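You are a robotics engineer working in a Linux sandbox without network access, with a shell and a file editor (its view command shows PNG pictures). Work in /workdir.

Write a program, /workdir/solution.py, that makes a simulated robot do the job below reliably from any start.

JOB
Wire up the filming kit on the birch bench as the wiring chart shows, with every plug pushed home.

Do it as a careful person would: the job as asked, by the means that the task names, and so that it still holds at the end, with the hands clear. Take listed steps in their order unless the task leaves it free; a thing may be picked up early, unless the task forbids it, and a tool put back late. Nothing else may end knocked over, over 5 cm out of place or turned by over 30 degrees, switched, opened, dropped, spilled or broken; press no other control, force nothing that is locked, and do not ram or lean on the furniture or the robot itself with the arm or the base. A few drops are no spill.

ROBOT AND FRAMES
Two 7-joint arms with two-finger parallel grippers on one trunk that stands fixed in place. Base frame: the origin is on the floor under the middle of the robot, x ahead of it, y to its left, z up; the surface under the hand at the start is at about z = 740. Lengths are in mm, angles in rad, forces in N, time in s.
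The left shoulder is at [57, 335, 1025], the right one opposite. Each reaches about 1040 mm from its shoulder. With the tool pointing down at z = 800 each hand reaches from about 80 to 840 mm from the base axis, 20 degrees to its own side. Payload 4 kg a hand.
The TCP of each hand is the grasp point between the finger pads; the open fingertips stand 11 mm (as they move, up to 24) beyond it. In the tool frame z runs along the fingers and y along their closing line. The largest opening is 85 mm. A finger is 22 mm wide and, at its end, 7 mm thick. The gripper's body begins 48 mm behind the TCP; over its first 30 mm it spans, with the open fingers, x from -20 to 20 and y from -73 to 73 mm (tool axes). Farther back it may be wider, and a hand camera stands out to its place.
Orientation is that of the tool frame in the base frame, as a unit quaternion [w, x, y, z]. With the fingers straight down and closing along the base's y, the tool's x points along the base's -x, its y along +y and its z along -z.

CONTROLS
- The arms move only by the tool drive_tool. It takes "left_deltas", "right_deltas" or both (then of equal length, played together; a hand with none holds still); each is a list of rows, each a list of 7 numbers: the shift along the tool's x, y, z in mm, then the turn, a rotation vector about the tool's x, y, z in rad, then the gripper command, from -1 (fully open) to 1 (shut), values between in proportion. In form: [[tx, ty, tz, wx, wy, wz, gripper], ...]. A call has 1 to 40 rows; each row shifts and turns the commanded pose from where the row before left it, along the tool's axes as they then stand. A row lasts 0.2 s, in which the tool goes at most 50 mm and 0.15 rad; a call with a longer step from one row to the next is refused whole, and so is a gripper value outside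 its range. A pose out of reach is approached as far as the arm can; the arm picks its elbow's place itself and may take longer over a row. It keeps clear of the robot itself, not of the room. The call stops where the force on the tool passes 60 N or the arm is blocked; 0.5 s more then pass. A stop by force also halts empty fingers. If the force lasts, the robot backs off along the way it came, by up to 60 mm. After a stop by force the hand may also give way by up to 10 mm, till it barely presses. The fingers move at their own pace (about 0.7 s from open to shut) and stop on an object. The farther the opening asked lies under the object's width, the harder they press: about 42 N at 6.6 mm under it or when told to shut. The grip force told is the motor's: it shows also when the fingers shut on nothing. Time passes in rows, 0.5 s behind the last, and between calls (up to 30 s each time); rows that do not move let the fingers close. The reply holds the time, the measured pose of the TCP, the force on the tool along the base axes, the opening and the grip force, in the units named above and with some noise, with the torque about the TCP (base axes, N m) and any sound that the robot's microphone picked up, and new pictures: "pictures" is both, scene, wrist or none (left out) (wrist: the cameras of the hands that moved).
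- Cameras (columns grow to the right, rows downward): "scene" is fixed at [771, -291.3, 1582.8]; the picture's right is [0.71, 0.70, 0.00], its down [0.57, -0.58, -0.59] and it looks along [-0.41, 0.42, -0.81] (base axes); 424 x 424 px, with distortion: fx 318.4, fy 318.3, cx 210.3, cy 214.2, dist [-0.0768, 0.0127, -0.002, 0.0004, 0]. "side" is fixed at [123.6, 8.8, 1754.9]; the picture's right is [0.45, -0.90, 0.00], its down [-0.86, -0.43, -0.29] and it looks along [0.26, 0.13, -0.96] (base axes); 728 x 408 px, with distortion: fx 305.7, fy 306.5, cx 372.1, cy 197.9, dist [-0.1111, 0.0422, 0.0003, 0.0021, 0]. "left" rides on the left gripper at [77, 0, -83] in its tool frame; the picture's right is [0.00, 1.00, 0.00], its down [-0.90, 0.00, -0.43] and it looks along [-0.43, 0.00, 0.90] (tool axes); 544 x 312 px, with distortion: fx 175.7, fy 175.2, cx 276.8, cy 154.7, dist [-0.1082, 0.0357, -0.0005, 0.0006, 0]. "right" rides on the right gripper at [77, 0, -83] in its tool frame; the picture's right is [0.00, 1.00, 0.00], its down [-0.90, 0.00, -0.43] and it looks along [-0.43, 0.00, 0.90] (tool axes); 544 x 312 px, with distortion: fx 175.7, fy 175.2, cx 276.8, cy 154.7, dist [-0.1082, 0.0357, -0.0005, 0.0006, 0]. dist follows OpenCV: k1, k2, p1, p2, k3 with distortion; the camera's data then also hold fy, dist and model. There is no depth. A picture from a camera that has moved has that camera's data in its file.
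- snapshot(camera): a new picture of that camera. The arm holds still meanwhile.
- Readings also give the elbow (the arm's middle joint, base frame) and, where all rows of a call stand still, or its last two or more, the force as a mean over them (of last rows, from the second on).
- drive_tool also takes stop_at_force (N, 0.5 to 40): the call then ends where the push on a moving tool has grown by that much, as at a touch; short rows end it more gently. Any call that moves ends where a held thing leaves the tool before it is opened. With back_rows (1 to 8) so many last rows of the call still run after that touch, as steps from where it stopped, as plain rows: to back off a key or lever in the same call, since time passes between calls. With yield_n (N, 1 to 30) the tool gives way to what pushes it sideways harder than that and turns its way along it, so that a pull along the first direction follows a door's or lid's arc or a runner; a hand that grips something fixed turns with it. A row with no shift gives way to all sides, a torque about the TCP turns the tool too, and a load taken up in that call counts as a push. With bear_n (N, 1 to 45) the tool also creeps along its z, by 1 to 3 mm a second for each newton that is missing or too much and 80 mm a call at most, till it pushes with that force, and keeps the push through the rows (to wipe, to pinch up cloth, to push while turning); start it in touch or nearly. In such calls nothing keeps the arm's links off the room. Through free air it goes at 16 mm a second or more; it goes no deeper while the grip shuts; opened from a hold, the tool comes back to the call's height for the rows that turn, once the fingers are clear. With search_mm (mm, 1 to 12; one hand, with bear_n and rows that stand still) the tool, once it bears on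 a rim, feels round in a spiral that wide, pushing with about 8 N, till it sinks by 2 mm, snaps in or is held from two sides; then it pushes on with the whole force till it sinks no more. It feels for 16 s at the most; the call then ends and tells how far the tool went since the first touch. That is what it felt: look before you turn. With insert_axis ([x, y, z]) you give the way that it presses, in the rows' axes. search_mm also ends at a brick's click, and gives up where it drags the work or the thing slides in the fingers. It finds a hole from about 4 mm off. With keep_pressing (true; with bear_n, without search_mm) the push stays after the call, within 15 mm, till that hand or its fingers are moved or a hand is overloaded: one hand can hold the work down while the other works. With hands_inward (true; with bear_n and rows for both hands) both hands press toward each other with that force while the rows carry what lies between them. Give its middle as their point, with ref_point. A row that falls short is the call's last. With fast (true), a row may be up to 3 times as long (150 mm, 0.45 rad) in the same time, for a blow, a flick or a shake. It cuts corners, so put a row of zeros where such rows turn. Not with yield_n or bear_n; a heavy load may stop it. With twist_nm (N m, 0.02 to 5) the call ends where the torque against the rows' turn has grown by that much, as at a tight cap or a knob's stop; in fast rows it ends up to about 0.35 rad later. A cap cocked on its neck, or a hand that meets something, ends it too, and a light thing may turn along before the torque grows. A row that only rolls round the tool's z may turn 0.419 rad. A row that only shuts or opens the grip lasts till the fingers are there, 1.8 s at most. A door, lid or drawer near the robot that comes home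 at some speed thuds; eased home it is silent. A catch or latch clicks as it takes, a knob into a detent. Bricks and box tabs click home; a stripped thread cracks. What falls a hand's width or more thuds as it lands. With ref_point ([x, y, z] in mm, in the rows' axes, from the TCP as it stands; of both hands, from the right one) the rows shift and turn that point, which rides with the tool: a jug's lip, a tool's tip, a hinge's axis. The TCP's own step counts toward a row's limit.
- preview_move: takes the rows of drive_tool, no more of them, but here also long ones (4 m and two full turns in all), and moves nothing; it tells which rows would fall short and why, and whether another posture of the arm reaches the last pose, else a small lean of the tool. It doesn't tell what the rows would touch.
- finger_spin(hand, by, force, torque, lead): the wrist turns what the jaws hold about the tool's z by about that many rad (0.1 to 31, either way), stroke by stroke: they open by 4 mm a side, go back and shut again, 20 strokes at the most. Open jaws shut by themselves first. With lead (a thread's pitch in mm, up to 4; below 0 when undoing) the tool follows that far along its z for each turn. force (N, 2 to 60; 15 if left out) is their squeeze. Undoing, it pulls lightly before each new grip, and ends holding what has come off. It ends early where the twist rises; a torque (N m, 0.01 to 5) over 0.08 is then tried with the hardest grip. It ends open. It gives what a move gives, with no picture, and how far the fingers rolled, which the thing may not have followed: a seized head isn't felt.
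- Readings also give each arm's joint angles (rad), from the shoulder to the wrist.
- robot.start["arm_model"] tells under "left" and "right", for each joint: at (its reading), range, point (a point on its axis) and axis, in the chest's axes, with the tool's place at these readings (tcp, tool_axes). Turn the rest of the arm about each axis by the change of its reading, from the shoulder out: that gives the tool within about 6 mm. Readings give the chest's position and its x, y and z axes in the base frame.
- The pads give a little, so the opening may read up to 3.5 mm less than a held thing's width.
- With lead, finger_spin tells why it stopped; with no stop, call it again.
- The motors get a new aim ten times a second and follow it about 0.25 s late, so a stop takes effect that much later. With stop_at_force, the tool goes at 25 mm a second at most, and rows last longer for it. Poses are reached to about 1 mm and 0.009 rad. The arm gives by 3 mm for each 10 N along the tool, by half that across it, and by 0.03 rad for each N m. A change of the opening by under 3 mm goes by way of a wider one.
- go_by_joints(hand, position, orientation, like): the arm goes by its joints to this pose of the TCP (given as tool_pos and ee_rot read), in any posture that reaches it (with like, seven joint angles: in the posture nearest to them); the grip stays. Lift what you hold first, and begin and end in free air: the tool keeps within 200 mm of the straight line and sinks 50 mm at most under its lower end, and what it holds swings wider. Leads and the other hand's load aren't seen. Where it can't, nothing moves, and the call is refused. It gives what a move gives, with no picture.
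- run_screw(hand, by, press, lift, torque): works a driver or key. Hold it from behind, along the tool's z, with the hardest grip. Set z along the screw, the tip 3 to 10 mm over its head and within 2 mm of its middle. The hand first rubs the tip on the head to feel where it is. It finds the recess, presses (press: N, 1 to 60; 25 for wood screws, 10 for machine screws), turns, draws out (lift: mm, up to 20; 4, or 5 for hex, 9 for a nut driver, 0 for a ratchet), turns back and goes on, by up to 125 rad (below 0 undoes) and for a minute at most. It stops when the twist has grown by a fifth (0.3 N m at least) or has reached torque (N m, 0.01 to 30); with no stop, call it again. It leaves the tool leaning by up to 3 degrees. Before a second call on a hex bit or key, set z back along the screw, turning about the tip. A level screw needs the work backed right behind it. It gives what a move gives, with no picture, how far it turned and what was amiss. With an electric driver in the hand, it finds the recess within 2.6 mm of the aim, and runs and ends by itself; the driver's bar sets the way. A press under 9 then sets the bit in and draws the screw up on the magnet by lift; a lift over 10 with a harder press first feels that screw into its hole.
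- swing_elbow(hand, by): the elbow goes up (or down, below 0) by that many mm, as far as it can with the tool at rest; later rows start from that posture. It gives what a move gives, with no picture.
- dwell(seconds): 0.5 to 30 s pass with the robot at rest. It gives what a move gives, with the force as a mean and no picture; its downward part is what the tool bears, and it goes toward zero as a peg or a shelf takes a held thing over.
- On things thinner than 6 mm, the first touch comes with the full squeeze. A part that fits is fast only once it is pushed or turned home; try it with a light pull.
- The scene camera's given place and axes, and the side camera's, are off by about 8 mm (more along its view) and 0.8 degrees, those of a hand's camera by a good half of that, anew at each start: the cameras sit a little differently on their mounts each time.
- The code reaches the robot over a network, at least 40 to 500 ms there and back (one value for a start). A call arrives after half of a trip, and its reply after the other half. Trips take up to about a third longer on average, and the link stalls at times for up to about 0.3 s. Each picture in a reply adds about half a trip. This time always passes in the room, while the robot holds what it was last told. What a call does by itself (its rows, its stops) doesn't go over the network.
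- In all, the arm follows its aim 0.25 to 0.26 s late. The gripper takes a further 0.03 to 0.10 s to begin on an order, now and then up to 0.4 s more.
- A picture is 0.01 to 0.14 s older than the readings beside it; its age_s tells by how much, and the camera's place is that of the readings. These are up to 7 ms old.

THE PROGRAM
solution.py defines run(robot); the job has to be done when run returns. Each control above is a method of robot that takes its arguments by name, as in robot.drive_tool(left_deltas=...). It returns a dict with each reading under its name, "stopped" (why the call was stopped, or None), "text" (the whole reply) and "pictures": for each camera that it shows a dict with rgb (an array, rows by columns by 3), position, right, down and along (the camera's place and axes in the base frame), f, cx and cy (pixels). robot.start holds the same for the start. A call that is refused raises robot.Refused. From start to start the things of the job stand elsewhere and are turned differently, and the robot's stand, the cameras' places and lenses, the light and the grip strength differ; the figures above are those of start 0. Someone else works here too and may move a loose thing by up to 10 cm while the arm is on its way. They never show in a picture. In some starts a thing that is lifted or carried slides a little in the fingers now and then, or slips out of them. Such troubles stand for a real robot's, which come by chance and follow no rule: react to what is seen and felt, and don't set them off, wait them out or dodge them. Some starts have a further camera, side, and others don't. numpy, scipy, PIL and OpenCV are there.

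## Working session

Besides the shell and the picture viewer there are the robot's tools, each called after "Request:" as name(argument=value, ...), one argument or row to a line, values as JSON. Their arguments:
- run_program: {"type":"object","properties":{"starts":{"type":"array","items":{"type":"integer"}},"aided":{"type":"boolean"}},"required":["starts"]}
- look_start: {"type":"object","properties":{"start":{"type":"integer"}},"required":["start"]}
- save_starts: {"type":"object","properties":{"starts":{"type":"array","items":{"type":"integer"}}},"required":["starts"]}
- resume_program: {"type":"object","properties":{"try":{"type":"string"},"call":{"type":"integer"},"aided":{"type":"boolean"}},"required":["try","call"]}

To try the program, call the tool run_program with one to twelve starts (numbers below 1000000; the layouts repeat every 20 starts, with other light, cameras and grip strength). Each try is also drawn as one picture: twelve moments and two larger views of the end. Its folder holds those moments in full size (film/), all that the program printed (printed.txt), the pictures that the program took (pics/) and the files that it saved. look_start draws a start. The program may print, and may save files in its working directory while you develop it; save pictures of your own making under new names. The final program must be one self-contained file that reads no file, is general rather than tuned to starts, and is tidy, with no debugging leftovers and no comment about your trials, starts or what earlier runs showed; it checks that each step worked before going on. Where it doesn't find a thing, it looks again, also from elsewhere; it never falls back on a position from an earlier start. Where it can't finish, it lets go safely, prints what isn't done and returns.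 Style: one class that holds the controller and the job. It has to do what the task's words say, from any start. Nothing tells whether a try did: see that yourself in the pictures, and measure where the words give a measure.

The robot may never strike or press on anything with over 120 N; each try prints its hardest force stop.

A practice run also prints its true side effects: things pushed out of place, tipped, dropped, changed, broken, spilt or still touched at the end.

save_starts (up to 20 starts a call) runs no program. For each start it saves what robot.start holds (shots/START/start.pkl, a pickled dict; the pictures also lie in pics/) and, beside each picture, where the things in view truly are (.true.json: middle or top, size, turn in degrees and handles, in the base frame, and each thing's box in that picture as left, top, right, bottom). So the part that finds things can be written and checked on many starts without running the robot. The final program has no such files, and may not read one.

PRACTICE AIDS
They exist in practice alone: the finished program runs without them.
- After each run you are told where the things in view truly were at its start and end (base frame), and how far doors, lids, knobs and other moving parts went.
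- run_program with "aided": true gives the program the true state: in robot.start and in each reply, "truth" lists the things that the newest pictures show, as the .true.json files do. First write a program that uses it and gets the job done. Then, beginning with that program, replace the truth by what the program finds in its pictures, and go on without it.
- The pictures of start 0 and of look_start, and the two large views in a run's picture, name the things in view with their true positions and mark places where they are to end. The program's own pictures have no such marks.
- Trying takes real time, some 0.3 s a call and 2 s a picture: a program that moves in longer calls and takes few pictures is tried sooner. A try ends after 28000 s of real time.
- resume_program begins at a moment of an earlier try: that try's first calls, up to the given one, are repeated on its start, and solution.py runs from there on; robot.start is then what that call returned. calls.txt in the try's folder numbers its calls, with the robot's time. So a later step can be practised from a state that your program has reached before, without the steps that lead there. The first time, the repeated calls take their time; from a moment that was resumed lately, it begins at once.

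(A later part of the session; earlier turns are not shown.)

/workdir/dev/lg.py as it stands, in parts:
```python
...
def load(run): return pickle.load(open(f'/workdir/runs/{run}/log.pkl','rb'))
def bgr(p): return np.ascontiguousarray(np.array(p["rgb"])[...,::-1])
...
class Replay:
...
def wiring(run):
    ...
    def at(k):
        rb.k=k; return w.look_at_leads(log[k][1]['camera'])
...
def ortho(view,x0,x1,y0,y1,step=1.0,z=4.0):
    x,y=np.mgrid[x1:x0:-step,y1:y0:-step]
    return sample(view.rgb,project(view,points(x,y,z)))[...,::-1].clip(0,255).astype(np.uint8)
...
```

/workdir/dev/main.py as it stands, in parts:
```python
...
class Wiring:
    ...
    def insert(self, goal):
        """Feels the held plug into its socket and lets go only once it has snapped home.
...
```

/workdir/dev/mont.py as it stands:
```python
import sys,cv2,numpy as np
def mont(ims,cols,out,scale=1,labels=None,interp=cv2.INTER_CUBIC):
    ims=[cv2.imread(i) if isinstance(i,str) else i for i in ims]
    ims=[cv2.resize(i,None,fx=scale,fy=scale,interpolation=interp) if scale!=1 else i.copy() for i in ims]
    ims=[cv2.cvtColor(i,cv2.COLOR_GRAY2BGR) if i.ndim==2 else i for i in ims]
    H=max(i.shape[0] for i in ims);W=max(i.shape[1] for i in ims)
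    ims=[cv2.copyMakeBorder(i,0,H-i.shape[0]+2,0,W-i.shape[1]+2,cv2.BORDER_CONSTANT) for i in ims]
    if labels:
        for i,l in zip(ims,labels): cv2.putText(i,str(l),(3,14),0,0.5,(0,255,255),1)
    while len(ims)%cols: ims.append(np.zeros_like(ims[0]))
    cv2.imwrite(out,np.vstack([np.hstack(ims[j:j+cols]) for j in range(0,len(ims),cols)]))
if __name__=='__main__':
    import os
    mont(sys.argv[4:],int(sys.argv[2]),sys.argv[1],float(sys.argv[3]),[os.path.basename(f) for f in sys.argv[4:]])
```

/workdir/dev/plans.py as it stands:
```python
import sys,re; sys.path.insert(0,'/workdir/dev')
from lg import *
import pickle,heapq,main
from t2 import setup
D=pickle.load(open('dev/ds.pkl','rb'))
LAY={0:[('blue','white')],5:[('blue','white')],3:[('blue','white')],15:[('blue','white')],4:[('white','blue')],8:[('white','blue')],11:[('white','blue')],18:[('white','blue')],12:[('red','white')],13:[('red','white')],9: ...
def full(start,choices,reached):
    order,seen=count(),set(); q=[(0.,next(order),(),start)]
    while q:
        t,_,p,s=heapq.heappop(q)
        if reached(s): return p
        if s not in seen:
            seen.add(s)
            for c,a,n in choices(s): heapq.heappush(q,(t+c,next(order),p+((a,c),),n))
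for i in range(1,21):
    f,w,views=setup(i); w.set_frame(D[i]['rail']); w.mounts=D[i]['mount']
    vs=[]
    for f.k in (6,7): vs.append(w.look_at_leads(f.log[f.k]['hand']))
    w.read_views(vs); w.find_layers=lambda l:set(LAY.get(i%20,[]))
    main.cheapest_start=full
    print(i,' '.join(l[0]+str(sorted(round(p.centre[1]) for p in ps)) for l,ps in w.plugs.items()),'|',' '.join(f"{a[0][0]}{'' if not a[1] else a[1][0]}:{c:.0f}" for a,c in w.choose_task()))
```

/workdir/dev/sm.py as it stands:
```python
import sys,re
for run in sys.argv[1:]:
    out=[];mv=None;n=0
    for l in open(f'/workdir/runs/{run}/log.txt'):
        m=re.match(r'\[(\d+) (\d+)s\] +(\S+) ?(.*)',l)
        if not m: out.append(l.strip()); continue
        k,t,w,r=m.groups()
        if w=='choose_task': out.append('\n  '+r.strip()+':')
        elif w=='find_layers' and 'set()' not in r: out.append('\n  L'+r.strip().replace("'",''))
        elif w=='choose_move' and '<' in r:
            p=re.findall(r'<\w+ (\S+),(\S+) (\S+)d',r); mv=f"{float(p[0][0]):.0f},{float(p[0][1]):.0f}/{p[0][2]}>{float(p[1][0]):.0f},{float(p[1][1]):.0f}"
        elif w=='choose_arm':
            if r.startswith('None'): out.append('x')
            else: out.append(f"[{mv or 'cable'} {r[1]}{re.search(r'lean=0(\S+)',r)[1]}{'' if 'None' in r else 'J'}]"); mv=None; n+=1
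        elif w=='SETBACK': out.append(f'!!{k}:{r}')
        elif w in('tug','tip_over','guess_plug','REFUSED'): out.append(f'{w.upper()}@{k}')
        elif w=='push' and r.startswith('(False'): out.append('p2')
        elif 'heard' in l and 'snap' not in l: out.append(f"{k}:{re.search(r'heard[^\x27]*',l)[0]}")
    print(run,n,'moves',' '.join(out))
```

```bash
cd /workdir && cat > /tmp/a.py <<'E'
import sys; sys.path.insert(0,'/workdir/dev')
from lg import *
ims=[];labs=[]
for run,k in (('012_start40',20),('014_start25',21),('015_start32',25),('015_start33',24),('015_start34',23),('015_start38',20)):
    log=load(run); k=[i for i in range(k+1) if log[i][0]=='snapshot'][-1]
    ims.append(bgr(log[k][2]['pictures'][log[k][1]['camera']])[0:230,130:430]); labs.append(run)
mont(ims,3,'/workdir/v/a.png',2.1,labs)
E
python3 /tmp/a.py; timeout 500 python3 dev/plans.py
```

```text
1 r[507, 616] w[242, 350] b[117, 230] y[-81, 26] | y-180:2 r635:3 b:6 w:4 r:6 y:7
2 r[513, 622] w[334, 426] b[168, 279] y[-10, 94] | r635:3 y-180:3 w:6 b:4 r:6 y:7
3 r[482, 594] w[237, 350] b[184, 292] y[-54, 45] | y-180:3 r635:3 b:6 w:4 r:6 y:7
4 r[462, 564] w[328, 430] b[206, 303] y[-16, 90] | y-180:3 r635:3 w:6 b:4 r:6 y:7
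5 r[520, 630] w[206, 316] b[144, 244] y[-69, 40] | y-180:2 r635:3 b:6 w:3 r:6 y:7
6 r[502, 615] w[292, 394] b[123, 234] y[-2, 110] | w-180:9 r280:5 b:6 r:2 y:3 w:3
7 r[514, 614] w[358, 471] b[159, 267] y[-24, 87] | r635:3 y-180:3 w:7 b:4 r:6 y:7
8 r[507, 609] w[303, 410] b[176, 273] y[-46, 64] | y-180:3 r635:3 w:6 b:4 r:6 y:7
9 r[482, 580] w[292, 387] b[135, 248] y[76, 188] | r635:3 w-180:9 b:4 r:6 y:3 w:3
10 r[460, 573] w[342, 453] b[124, 234] y[-88, 4] | y-180:2 b635:9 w:4 y:6 r:4 b:3
11 r[404, 504] w[219, 309] b[134, 242] y[-24, 82] | r635:4 w450:4 b160:1 y-180:3 w:7 b:4 r:6 y:7
12 r[474, 579] w[306, 405] b[123, 230] y[-26, 86] | y-180:3 r635:3 b:7 w:4 r:6 y:7
13 r[466, 579] w[327, 417] b[132, 240] y[-33, 80] | y-180:3 b635:9 w:5 y:6 r:4 b:3
14 r[566, 669] w[334, 428] b[32, 144] y[-28, 82] | w280:1 r635:2 b:7 y-180:3 w:4 r:6 y:7
15 r[570, 666] w[236, 350] b[184, 291] y[-110, -6] | y-180:1 r635:2 b:6 w:4 r:6 y:7
16 r[528, 633] w[334, 435] b[178, 284] y[-100, 9] | y-180:1 r635:3 w:7 b:4 r:6 y:7
17 r[482, 594] w[352, 466] b[165, 270] y[-3, 106] | r635:3 y-180:3 w:6 b:4 r:6 y:7
18 r[513, 621] w[216, 328] b[170, 279] y[12] | y-180:2 r635:3 w:7 b:4 r:6 y:7
19 r[513, 626] w[338, 446] b[150, 260] y[-8, 100] | r635:3 y-180:3 w:7 b:4 r:6 y:7
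20 r[504, 603] w[226, 336] b[164, 272] y[-9, 100] | r635:3 b:6 y-180:3 w:4 r:6 y:7
```

View /workdir/v/a.png

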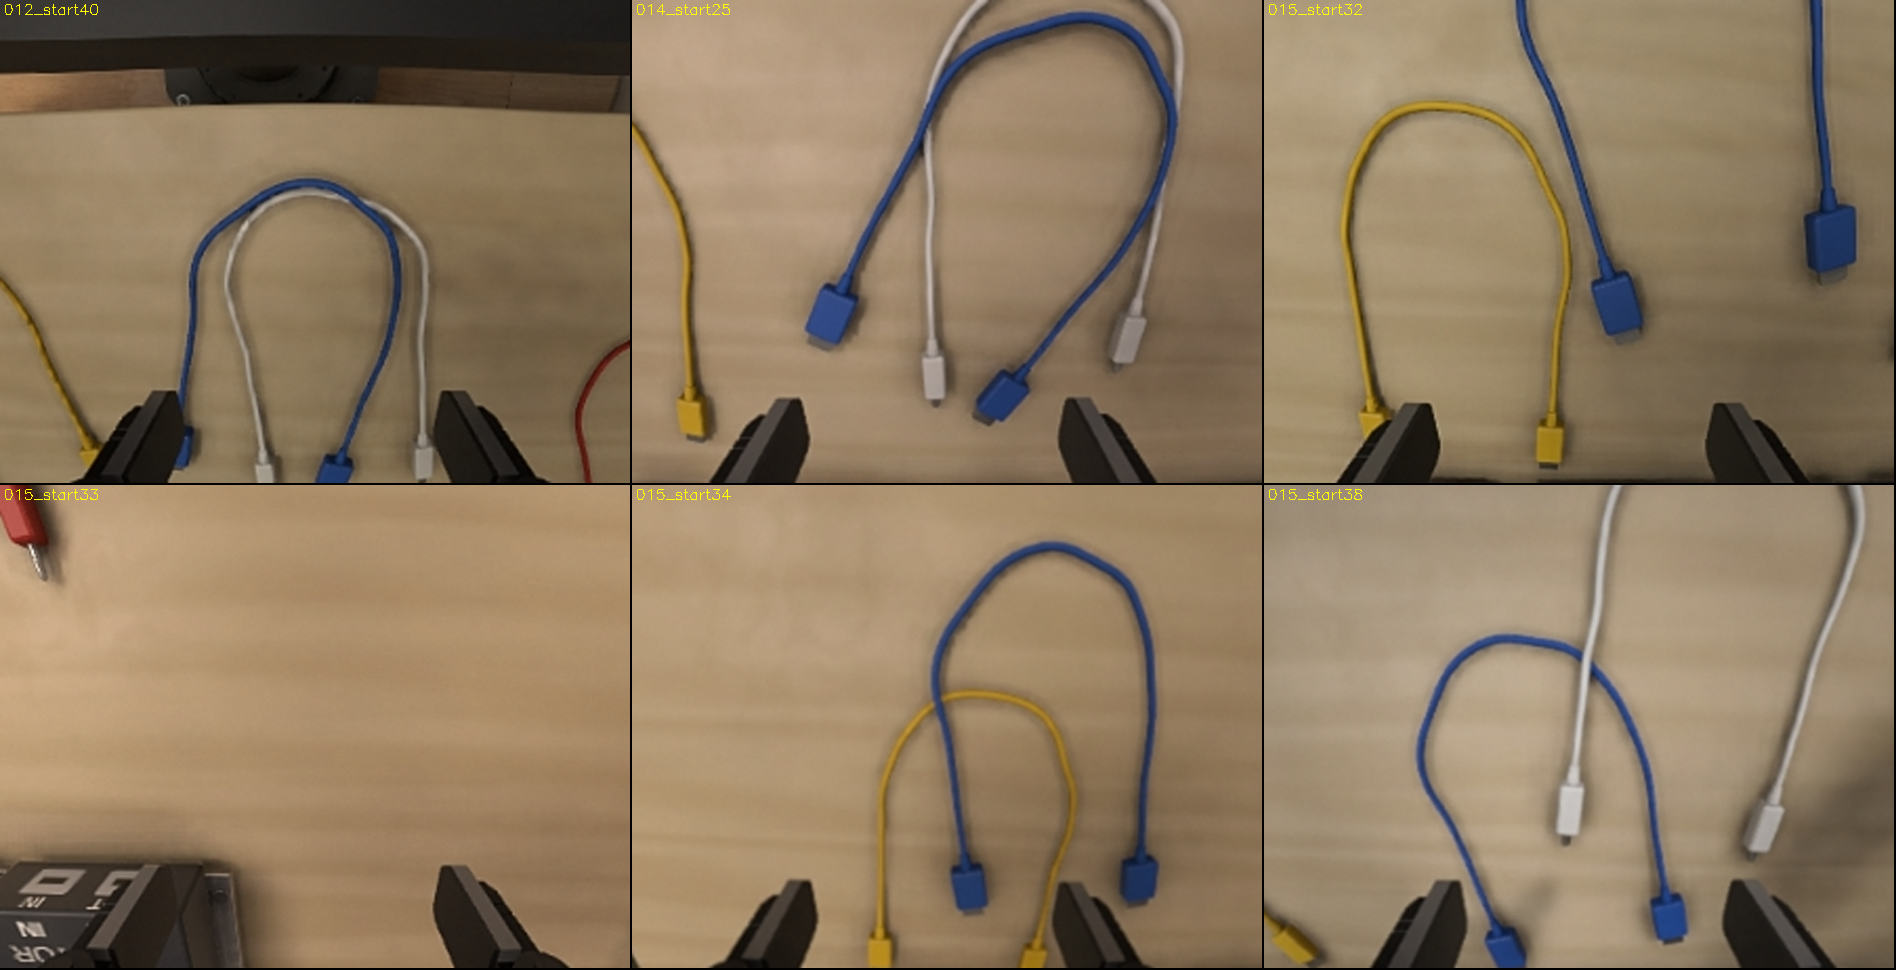

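```bash
cd /workdir && cat > /tmp/a.py <<'E'
import sys; sys.path.insert(0,'/workdir/dev')
from lg import *
ims=[];labs=[]
for run,k1 in (('015_start32',25),('015_start33',24),('017_start13',23)):
    w=wiring(run)
    for k in [i for i in w.ks[10:] if i<=k1][-3:]:
        v=w.at(k)
        ims.append(ortho(v,-380,0,230,640,1.0)); labs.append(f'{run} {k} {v.place.round()}')
mont(ims,4,'/workdir/v/a.png',1.1,labs)
E
python3 /tmp/a.py; python3 dev/sm.py 015_start32 015_start30 015_start36
```

```text
015_start32 23 moves 
  L{(red, white)} 
  (blue (635 770)): [-166,230/20>-160,380 l.00] [-130,135/-40>-85,255 l.00] [-154,378/20>-85,530 l.00] [-82,266/-30>-85,455 l.00] [-84,532/10>-85,730 l.00J] [-94,447/-40>-85,655 l.00] 
  (yellow (-180 -55)): [-44,-27/-10>-85,-145 r.00J] [-33,80/20>-85,-70 r.15J] 
  (white None): [-116,303/-20>-85,180 l.00] [-76,398/30>-85,255 l.00] [-81,180/0>-15,0 r.15J] [-74,252/40>-15,102 l.30] p2 
  (yellow None): [-82,-69/-10>-85,155 r.00J] [-93,-105/-50>-85,55 r.00J] [-81,156/10>-85,230 l.00] [-81,58/-10>-15,158 l.15] p2 [-81,232/10>-15,337 l.15] 
  (red None): [-146,510/30>-85,405 l.00] [-174,579/40>-85,480 l.00] [-81,404/0>-15,250 l.15] [-81,480/40>-15,379 l.15] 
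  (blue None): [-82,657/10>-15,463 l.15] [-86,724/50>-15,559 l.15]
015_start30 23 moves 
  (blue (635 770)): [-98,234/-10>-85,380 l.00] [-120,129/-50>-85,280 r.00J] [-80,378/10>-60,555 l.00] [-80,286/-50>-60,505 r.00J] [-58,560/0>-85,730 l.00] [-56,512/-30>-85,655 l.00] 
  (yellow (160 290)): [-46,6/-30>-85,180 r.00J] [-105,-87/-50>-85,30 r.00J] [-81,180/20>-85,280 r.00J] [-80,36/-40>-85,180 r.00J] 
  (white None): [-58,454/10>-85,405 l.00] [-34,350/20>-85,130 r.15J] [-82,393/40>-85,230 l.00] [-81,132/-10>-15,0 r.15] [-75,230/30>-15,102 r.15] 
  (yellow None): [-84,180/10>-15,158 r.15] [-82,285/10>-15,337 l.15] 
  (red None): [-144,462/-10>-85,405 l.00] [-129,572/20>-85,505 l.00] [-84,404/0>-15,250 l.15] p2 [-82,504/40>-15,379 l.15] p2 
  (blue None): [-81,656/10>-15,463 l.15] [-82,728/50>-15,559 l.15]
015_start36 24 moves 
  (yellow (-180 -55)): [-34,-100/10>-85,-170 r.00J] [-64,8/10>-85,-70 r.00] 
  (white None): [-45,333/20>-85,130 r.00J] [-86,398/50>-60,255 l.00] [-81,132/-20>-15,0 r.15J] [-56,254/40>-15,102 r.15] 
  (red (635 770)): [-104,633/-20>-85,755 l.00] [-141,531/-40>-85,655 l.00] 
  (blue None): [-146,285/20>-85,405 l.00] [-104,184/-40>-85,305 r.00J] [-82,404/10>-15,559 l.15] [-75,310/-40>-15,463 l.15] 
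  (red None): [-82,656/0>-85,605 l.00] [-82,756/10>-85,655 l.15] [-81,606/0>-85,355 l.00] [-86,644/50>-60,405 l.00] [-80,354/0>-15,250 l.15] p2 [-56,408/10>-15,379 l.15] p2 
  (yellow None): [-81,-166/-10>-85,-120 r.00] [-82,-70/-10>-85,155 r.00] [-82,-110/-50>-85,55 r.00J] [-81,158/10>-85,305 r.00J] [-82,303/10>-15,337 l.15] [-86,66/-40>-15,158 r.15J]
```

View /workdir/v/a.png

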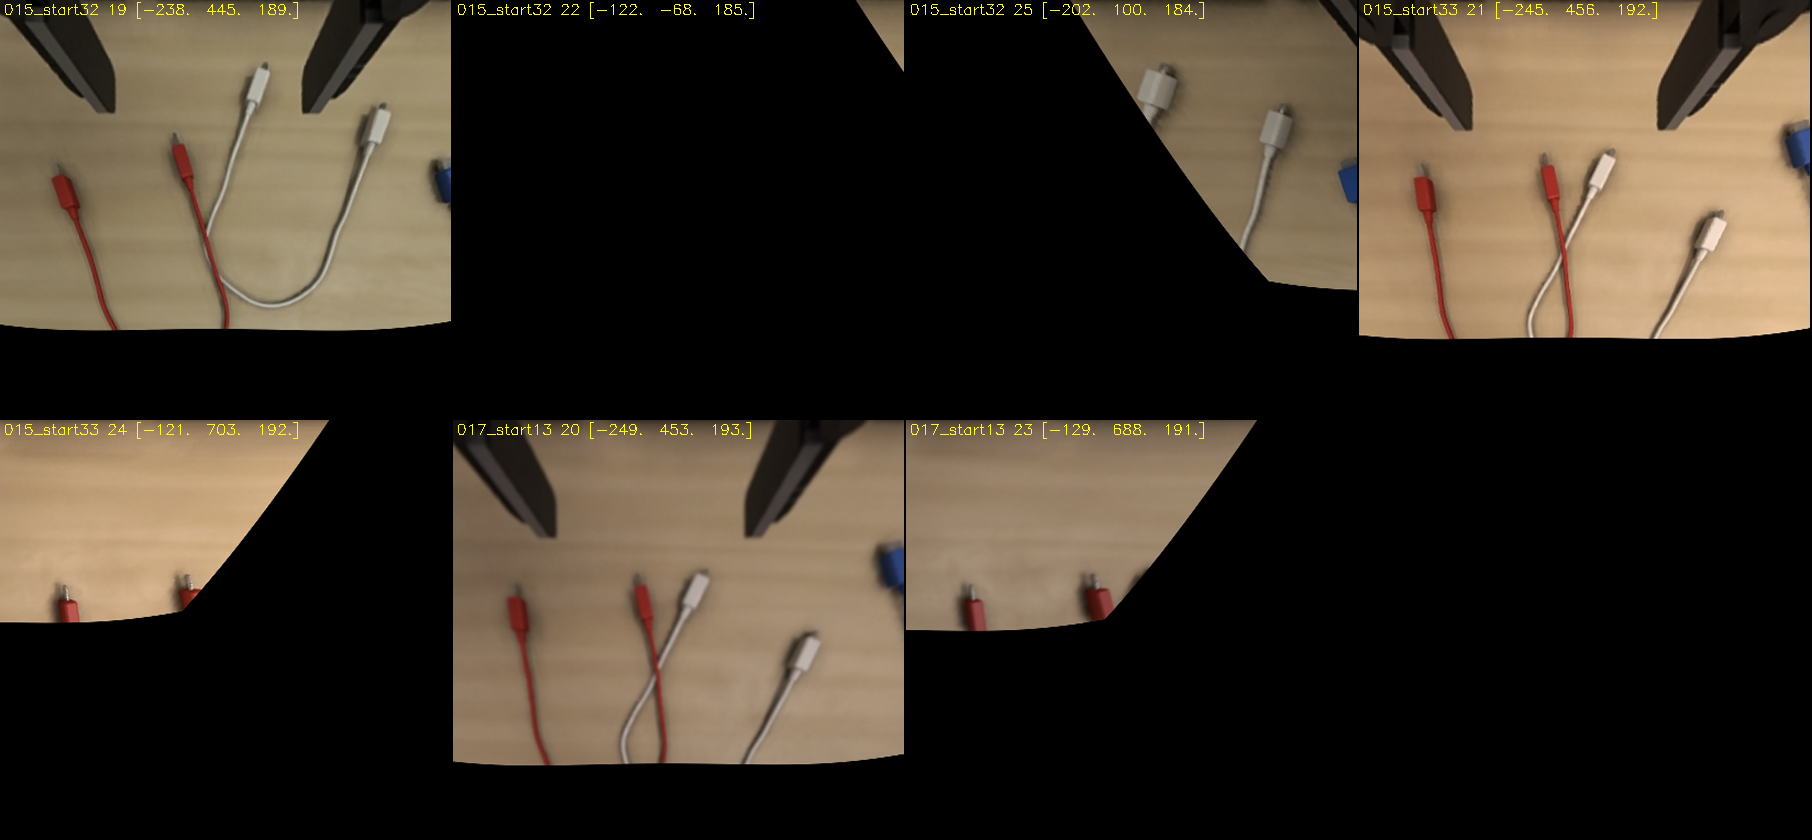

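```bash
cd /workdir && cat > /tmp/a.py <<'E'
import sys; sys.path.insert(0,'/workdir/dev')
from lg import *
ims=[];labs=[]
for run,ks in (('015_start33',None),('017_start13',None),('018_start13',None)):
    w=wiring(run)
    sv=[k for k in w.ks[8:] if w.log[k][1]['camera']=='left' and w.log[k+1][0]=='snapshot']
    for k in (sv[0],sv[2],sv[4],sv[6]):
        v=w.at(k)
        ims.append(ortho(v,-370,-120,330,620,0.65)); labs.append(f'{run} {k}')
mont(ims,4,'/workdir/v/a.png',1,labs)
E
python3 /tmp/a.py
```

```text
(no output)
```

View /workdir/v/a.png

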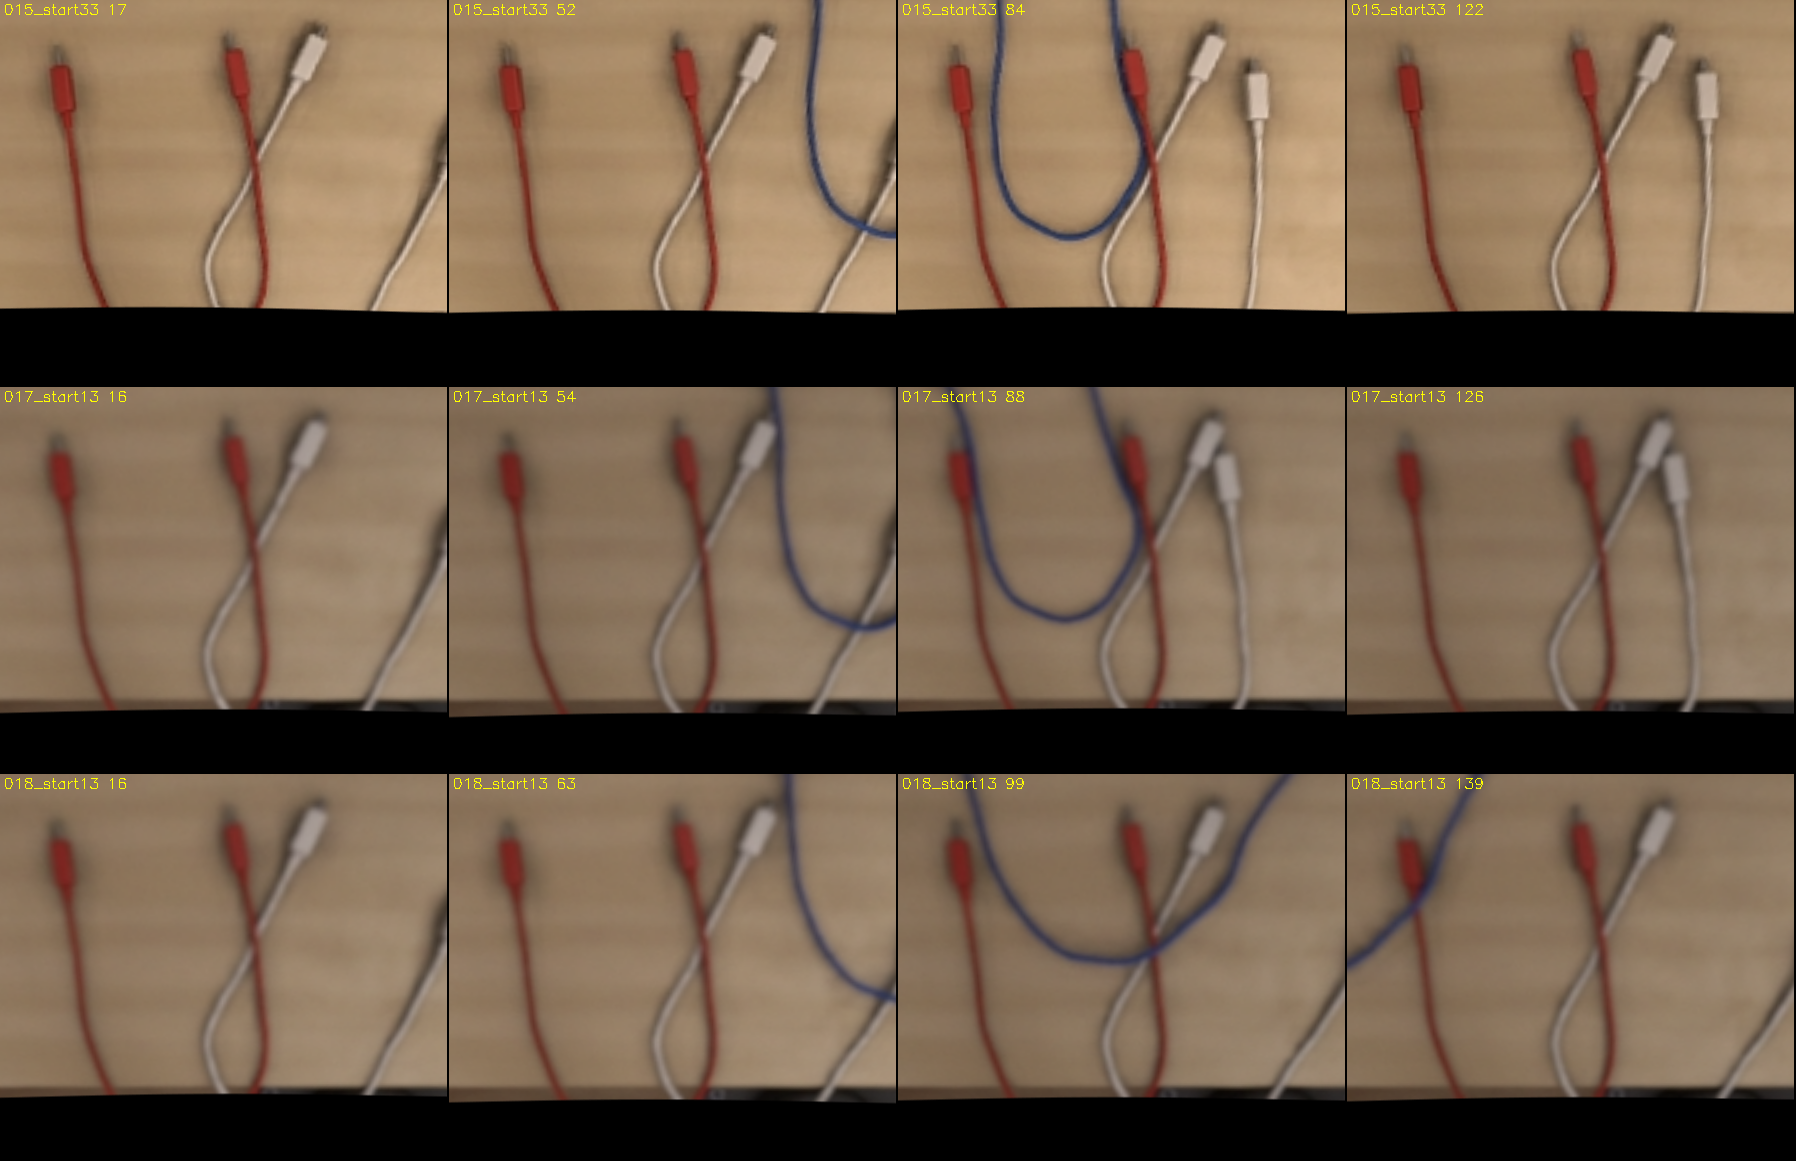

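```bash
cd /workdir && cat > /tmp/a.py <<'E'
import sys; sys.path.insert(0,'/workdir/dev')
from lg import *
ims=[];labs=[]
for run in ('015_start33','017_start13'):
    w=wiring(run)
    for cam,p in w.log[0][2]['pictures'].items():
        if cam=='right': continue
        v=Record(rgb=np.asarray(p['rgb'],np.float32),dist=p['dist'],focal=np.array([p['f'],p['fy']]),centre=np.array([p['cx'],p['cy']]))
        v.place=(np.array(p['position'])-w.origin)@w.turn; v.axes=w.turn.T@np.array([p['right'],p['down'],p['along']]).T
        ims.append(ortho(v,-420,-120,300,620,0.7)); labs.append(f'{run} {cam}')
w=wiring('017_start13')
for k in w.ks:
    if 195<k<245:
        v=w.at(k)
        if v.place[0]<-200 and v.place[1]>300: ims.append(ortho(v,-420,-120,300,620,0.7)); labs.append(f'{k}')
mont(ims,4,'/workdir/v/a.png',1,labs)
E
python3 /tmp/a.py
```

```text
(no output)
```

View /workdir/v/a.png

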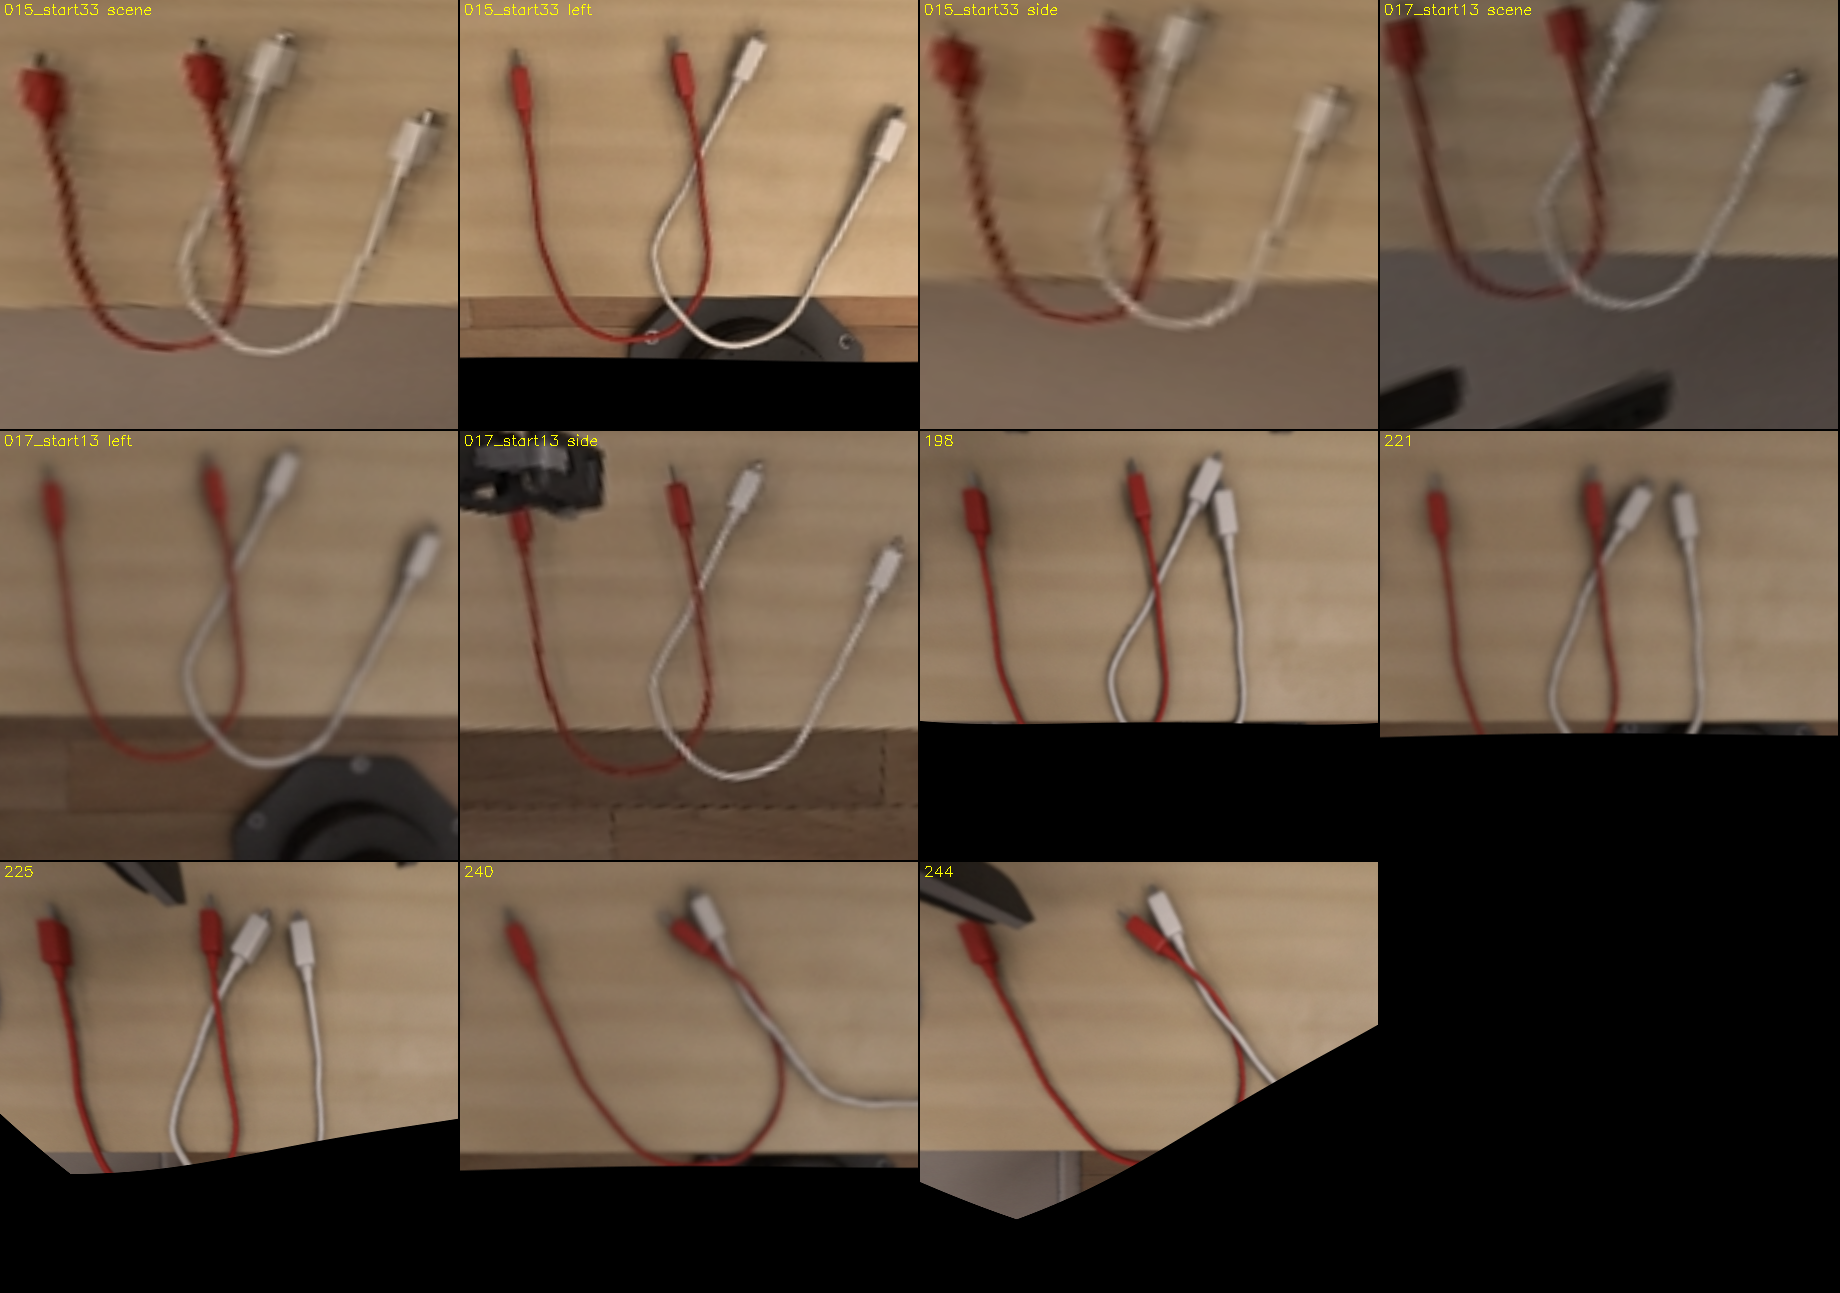

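```bash
cd /workdir && awk -F'[][ ]' '($2>=150 && $2<=250)' runs/018_start7/log.txt | grep -E "survey|choose_task|find_layers" | sed 's/ score=[0-9.]*//g' | cut -c1-300; grep -h "find_layers" runs/01[2-6]_*/log.txt | cut -d' ' -f3- | sort | uniq -c
```

```text
[162 414s] survey None <red -84.0,654.0 10d> <red -84.0,753.0 10d> <white -46.5,360.0 0d> <white -48.0,472.5 0d> <blue -142.5,307.5 20d> <blue -73.5,108.0 -10d> <yellow -79.5,88.5 -10d> <yellow -96.0,-24.0 -10d>
[168 454s] find_layers set() 
[168 454s] choose_task (white (450 580)) 
[187 485s] survey None <red -82.5,654.0 10d> <red -82.5,756.0 20d> <white -79.5,358.5 30d> <white -147.0,342.0 0d> <blue -139.5,303.0 40d> <blue -73.5,108.0 -10d> <yellow -81.0,88.5 -10d> <yellow -96.0,-24.0 -10d>
[206 514s] survey None <red -84.0,654.0 10d> <red -84.0,753.0 10d> <white -133.5,424.5 -70d> <white -82.5,528.0 10d> <blue -139.5,301.5 40d> <blue -73.5,108.0 -10d> <yellow -79.5,88.5 -10d> <yellow -96.0,-24.0 -10d>
[226 574s] survey None <red -82.5,654.0 10d> <red -84.0,754.5 20d> <white -58.5,454.5 0d> <white -93.0,517.5 50d> <blue -139.5,301.5 40d> <blue -73.5,108.0 -10d> <yellow -81.0,88.5 -10d> <yellow -96.0,-24.0 -10d>
[231 581s] find_layers set() 
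[231 581s] choose_task (blue None) 
[250 615s] survey None <red -84.0,654.0 10d> <red -84.0,753.0 10d> <white -57.0,454.5 0d> <white -91.5,519.0 50d> <blue -187.5,325.5 40d> <blue -82.5,114.0 -10d> <yellow -79.5,88.5 -10d> <yellow -96.0,-24.0 -10d>
    135 find_layers set() 
      4 find_layers {('blue', 'white')} 
      3 find_layers {('blue', 'yellow')} 
      4 find_layers {('red', 'white')} 
      2 find_layers {('white', 'blue')} 
      2 find_layers {('white', 'red')} 
      9 find_layers {('white', 'yellow')} 
```

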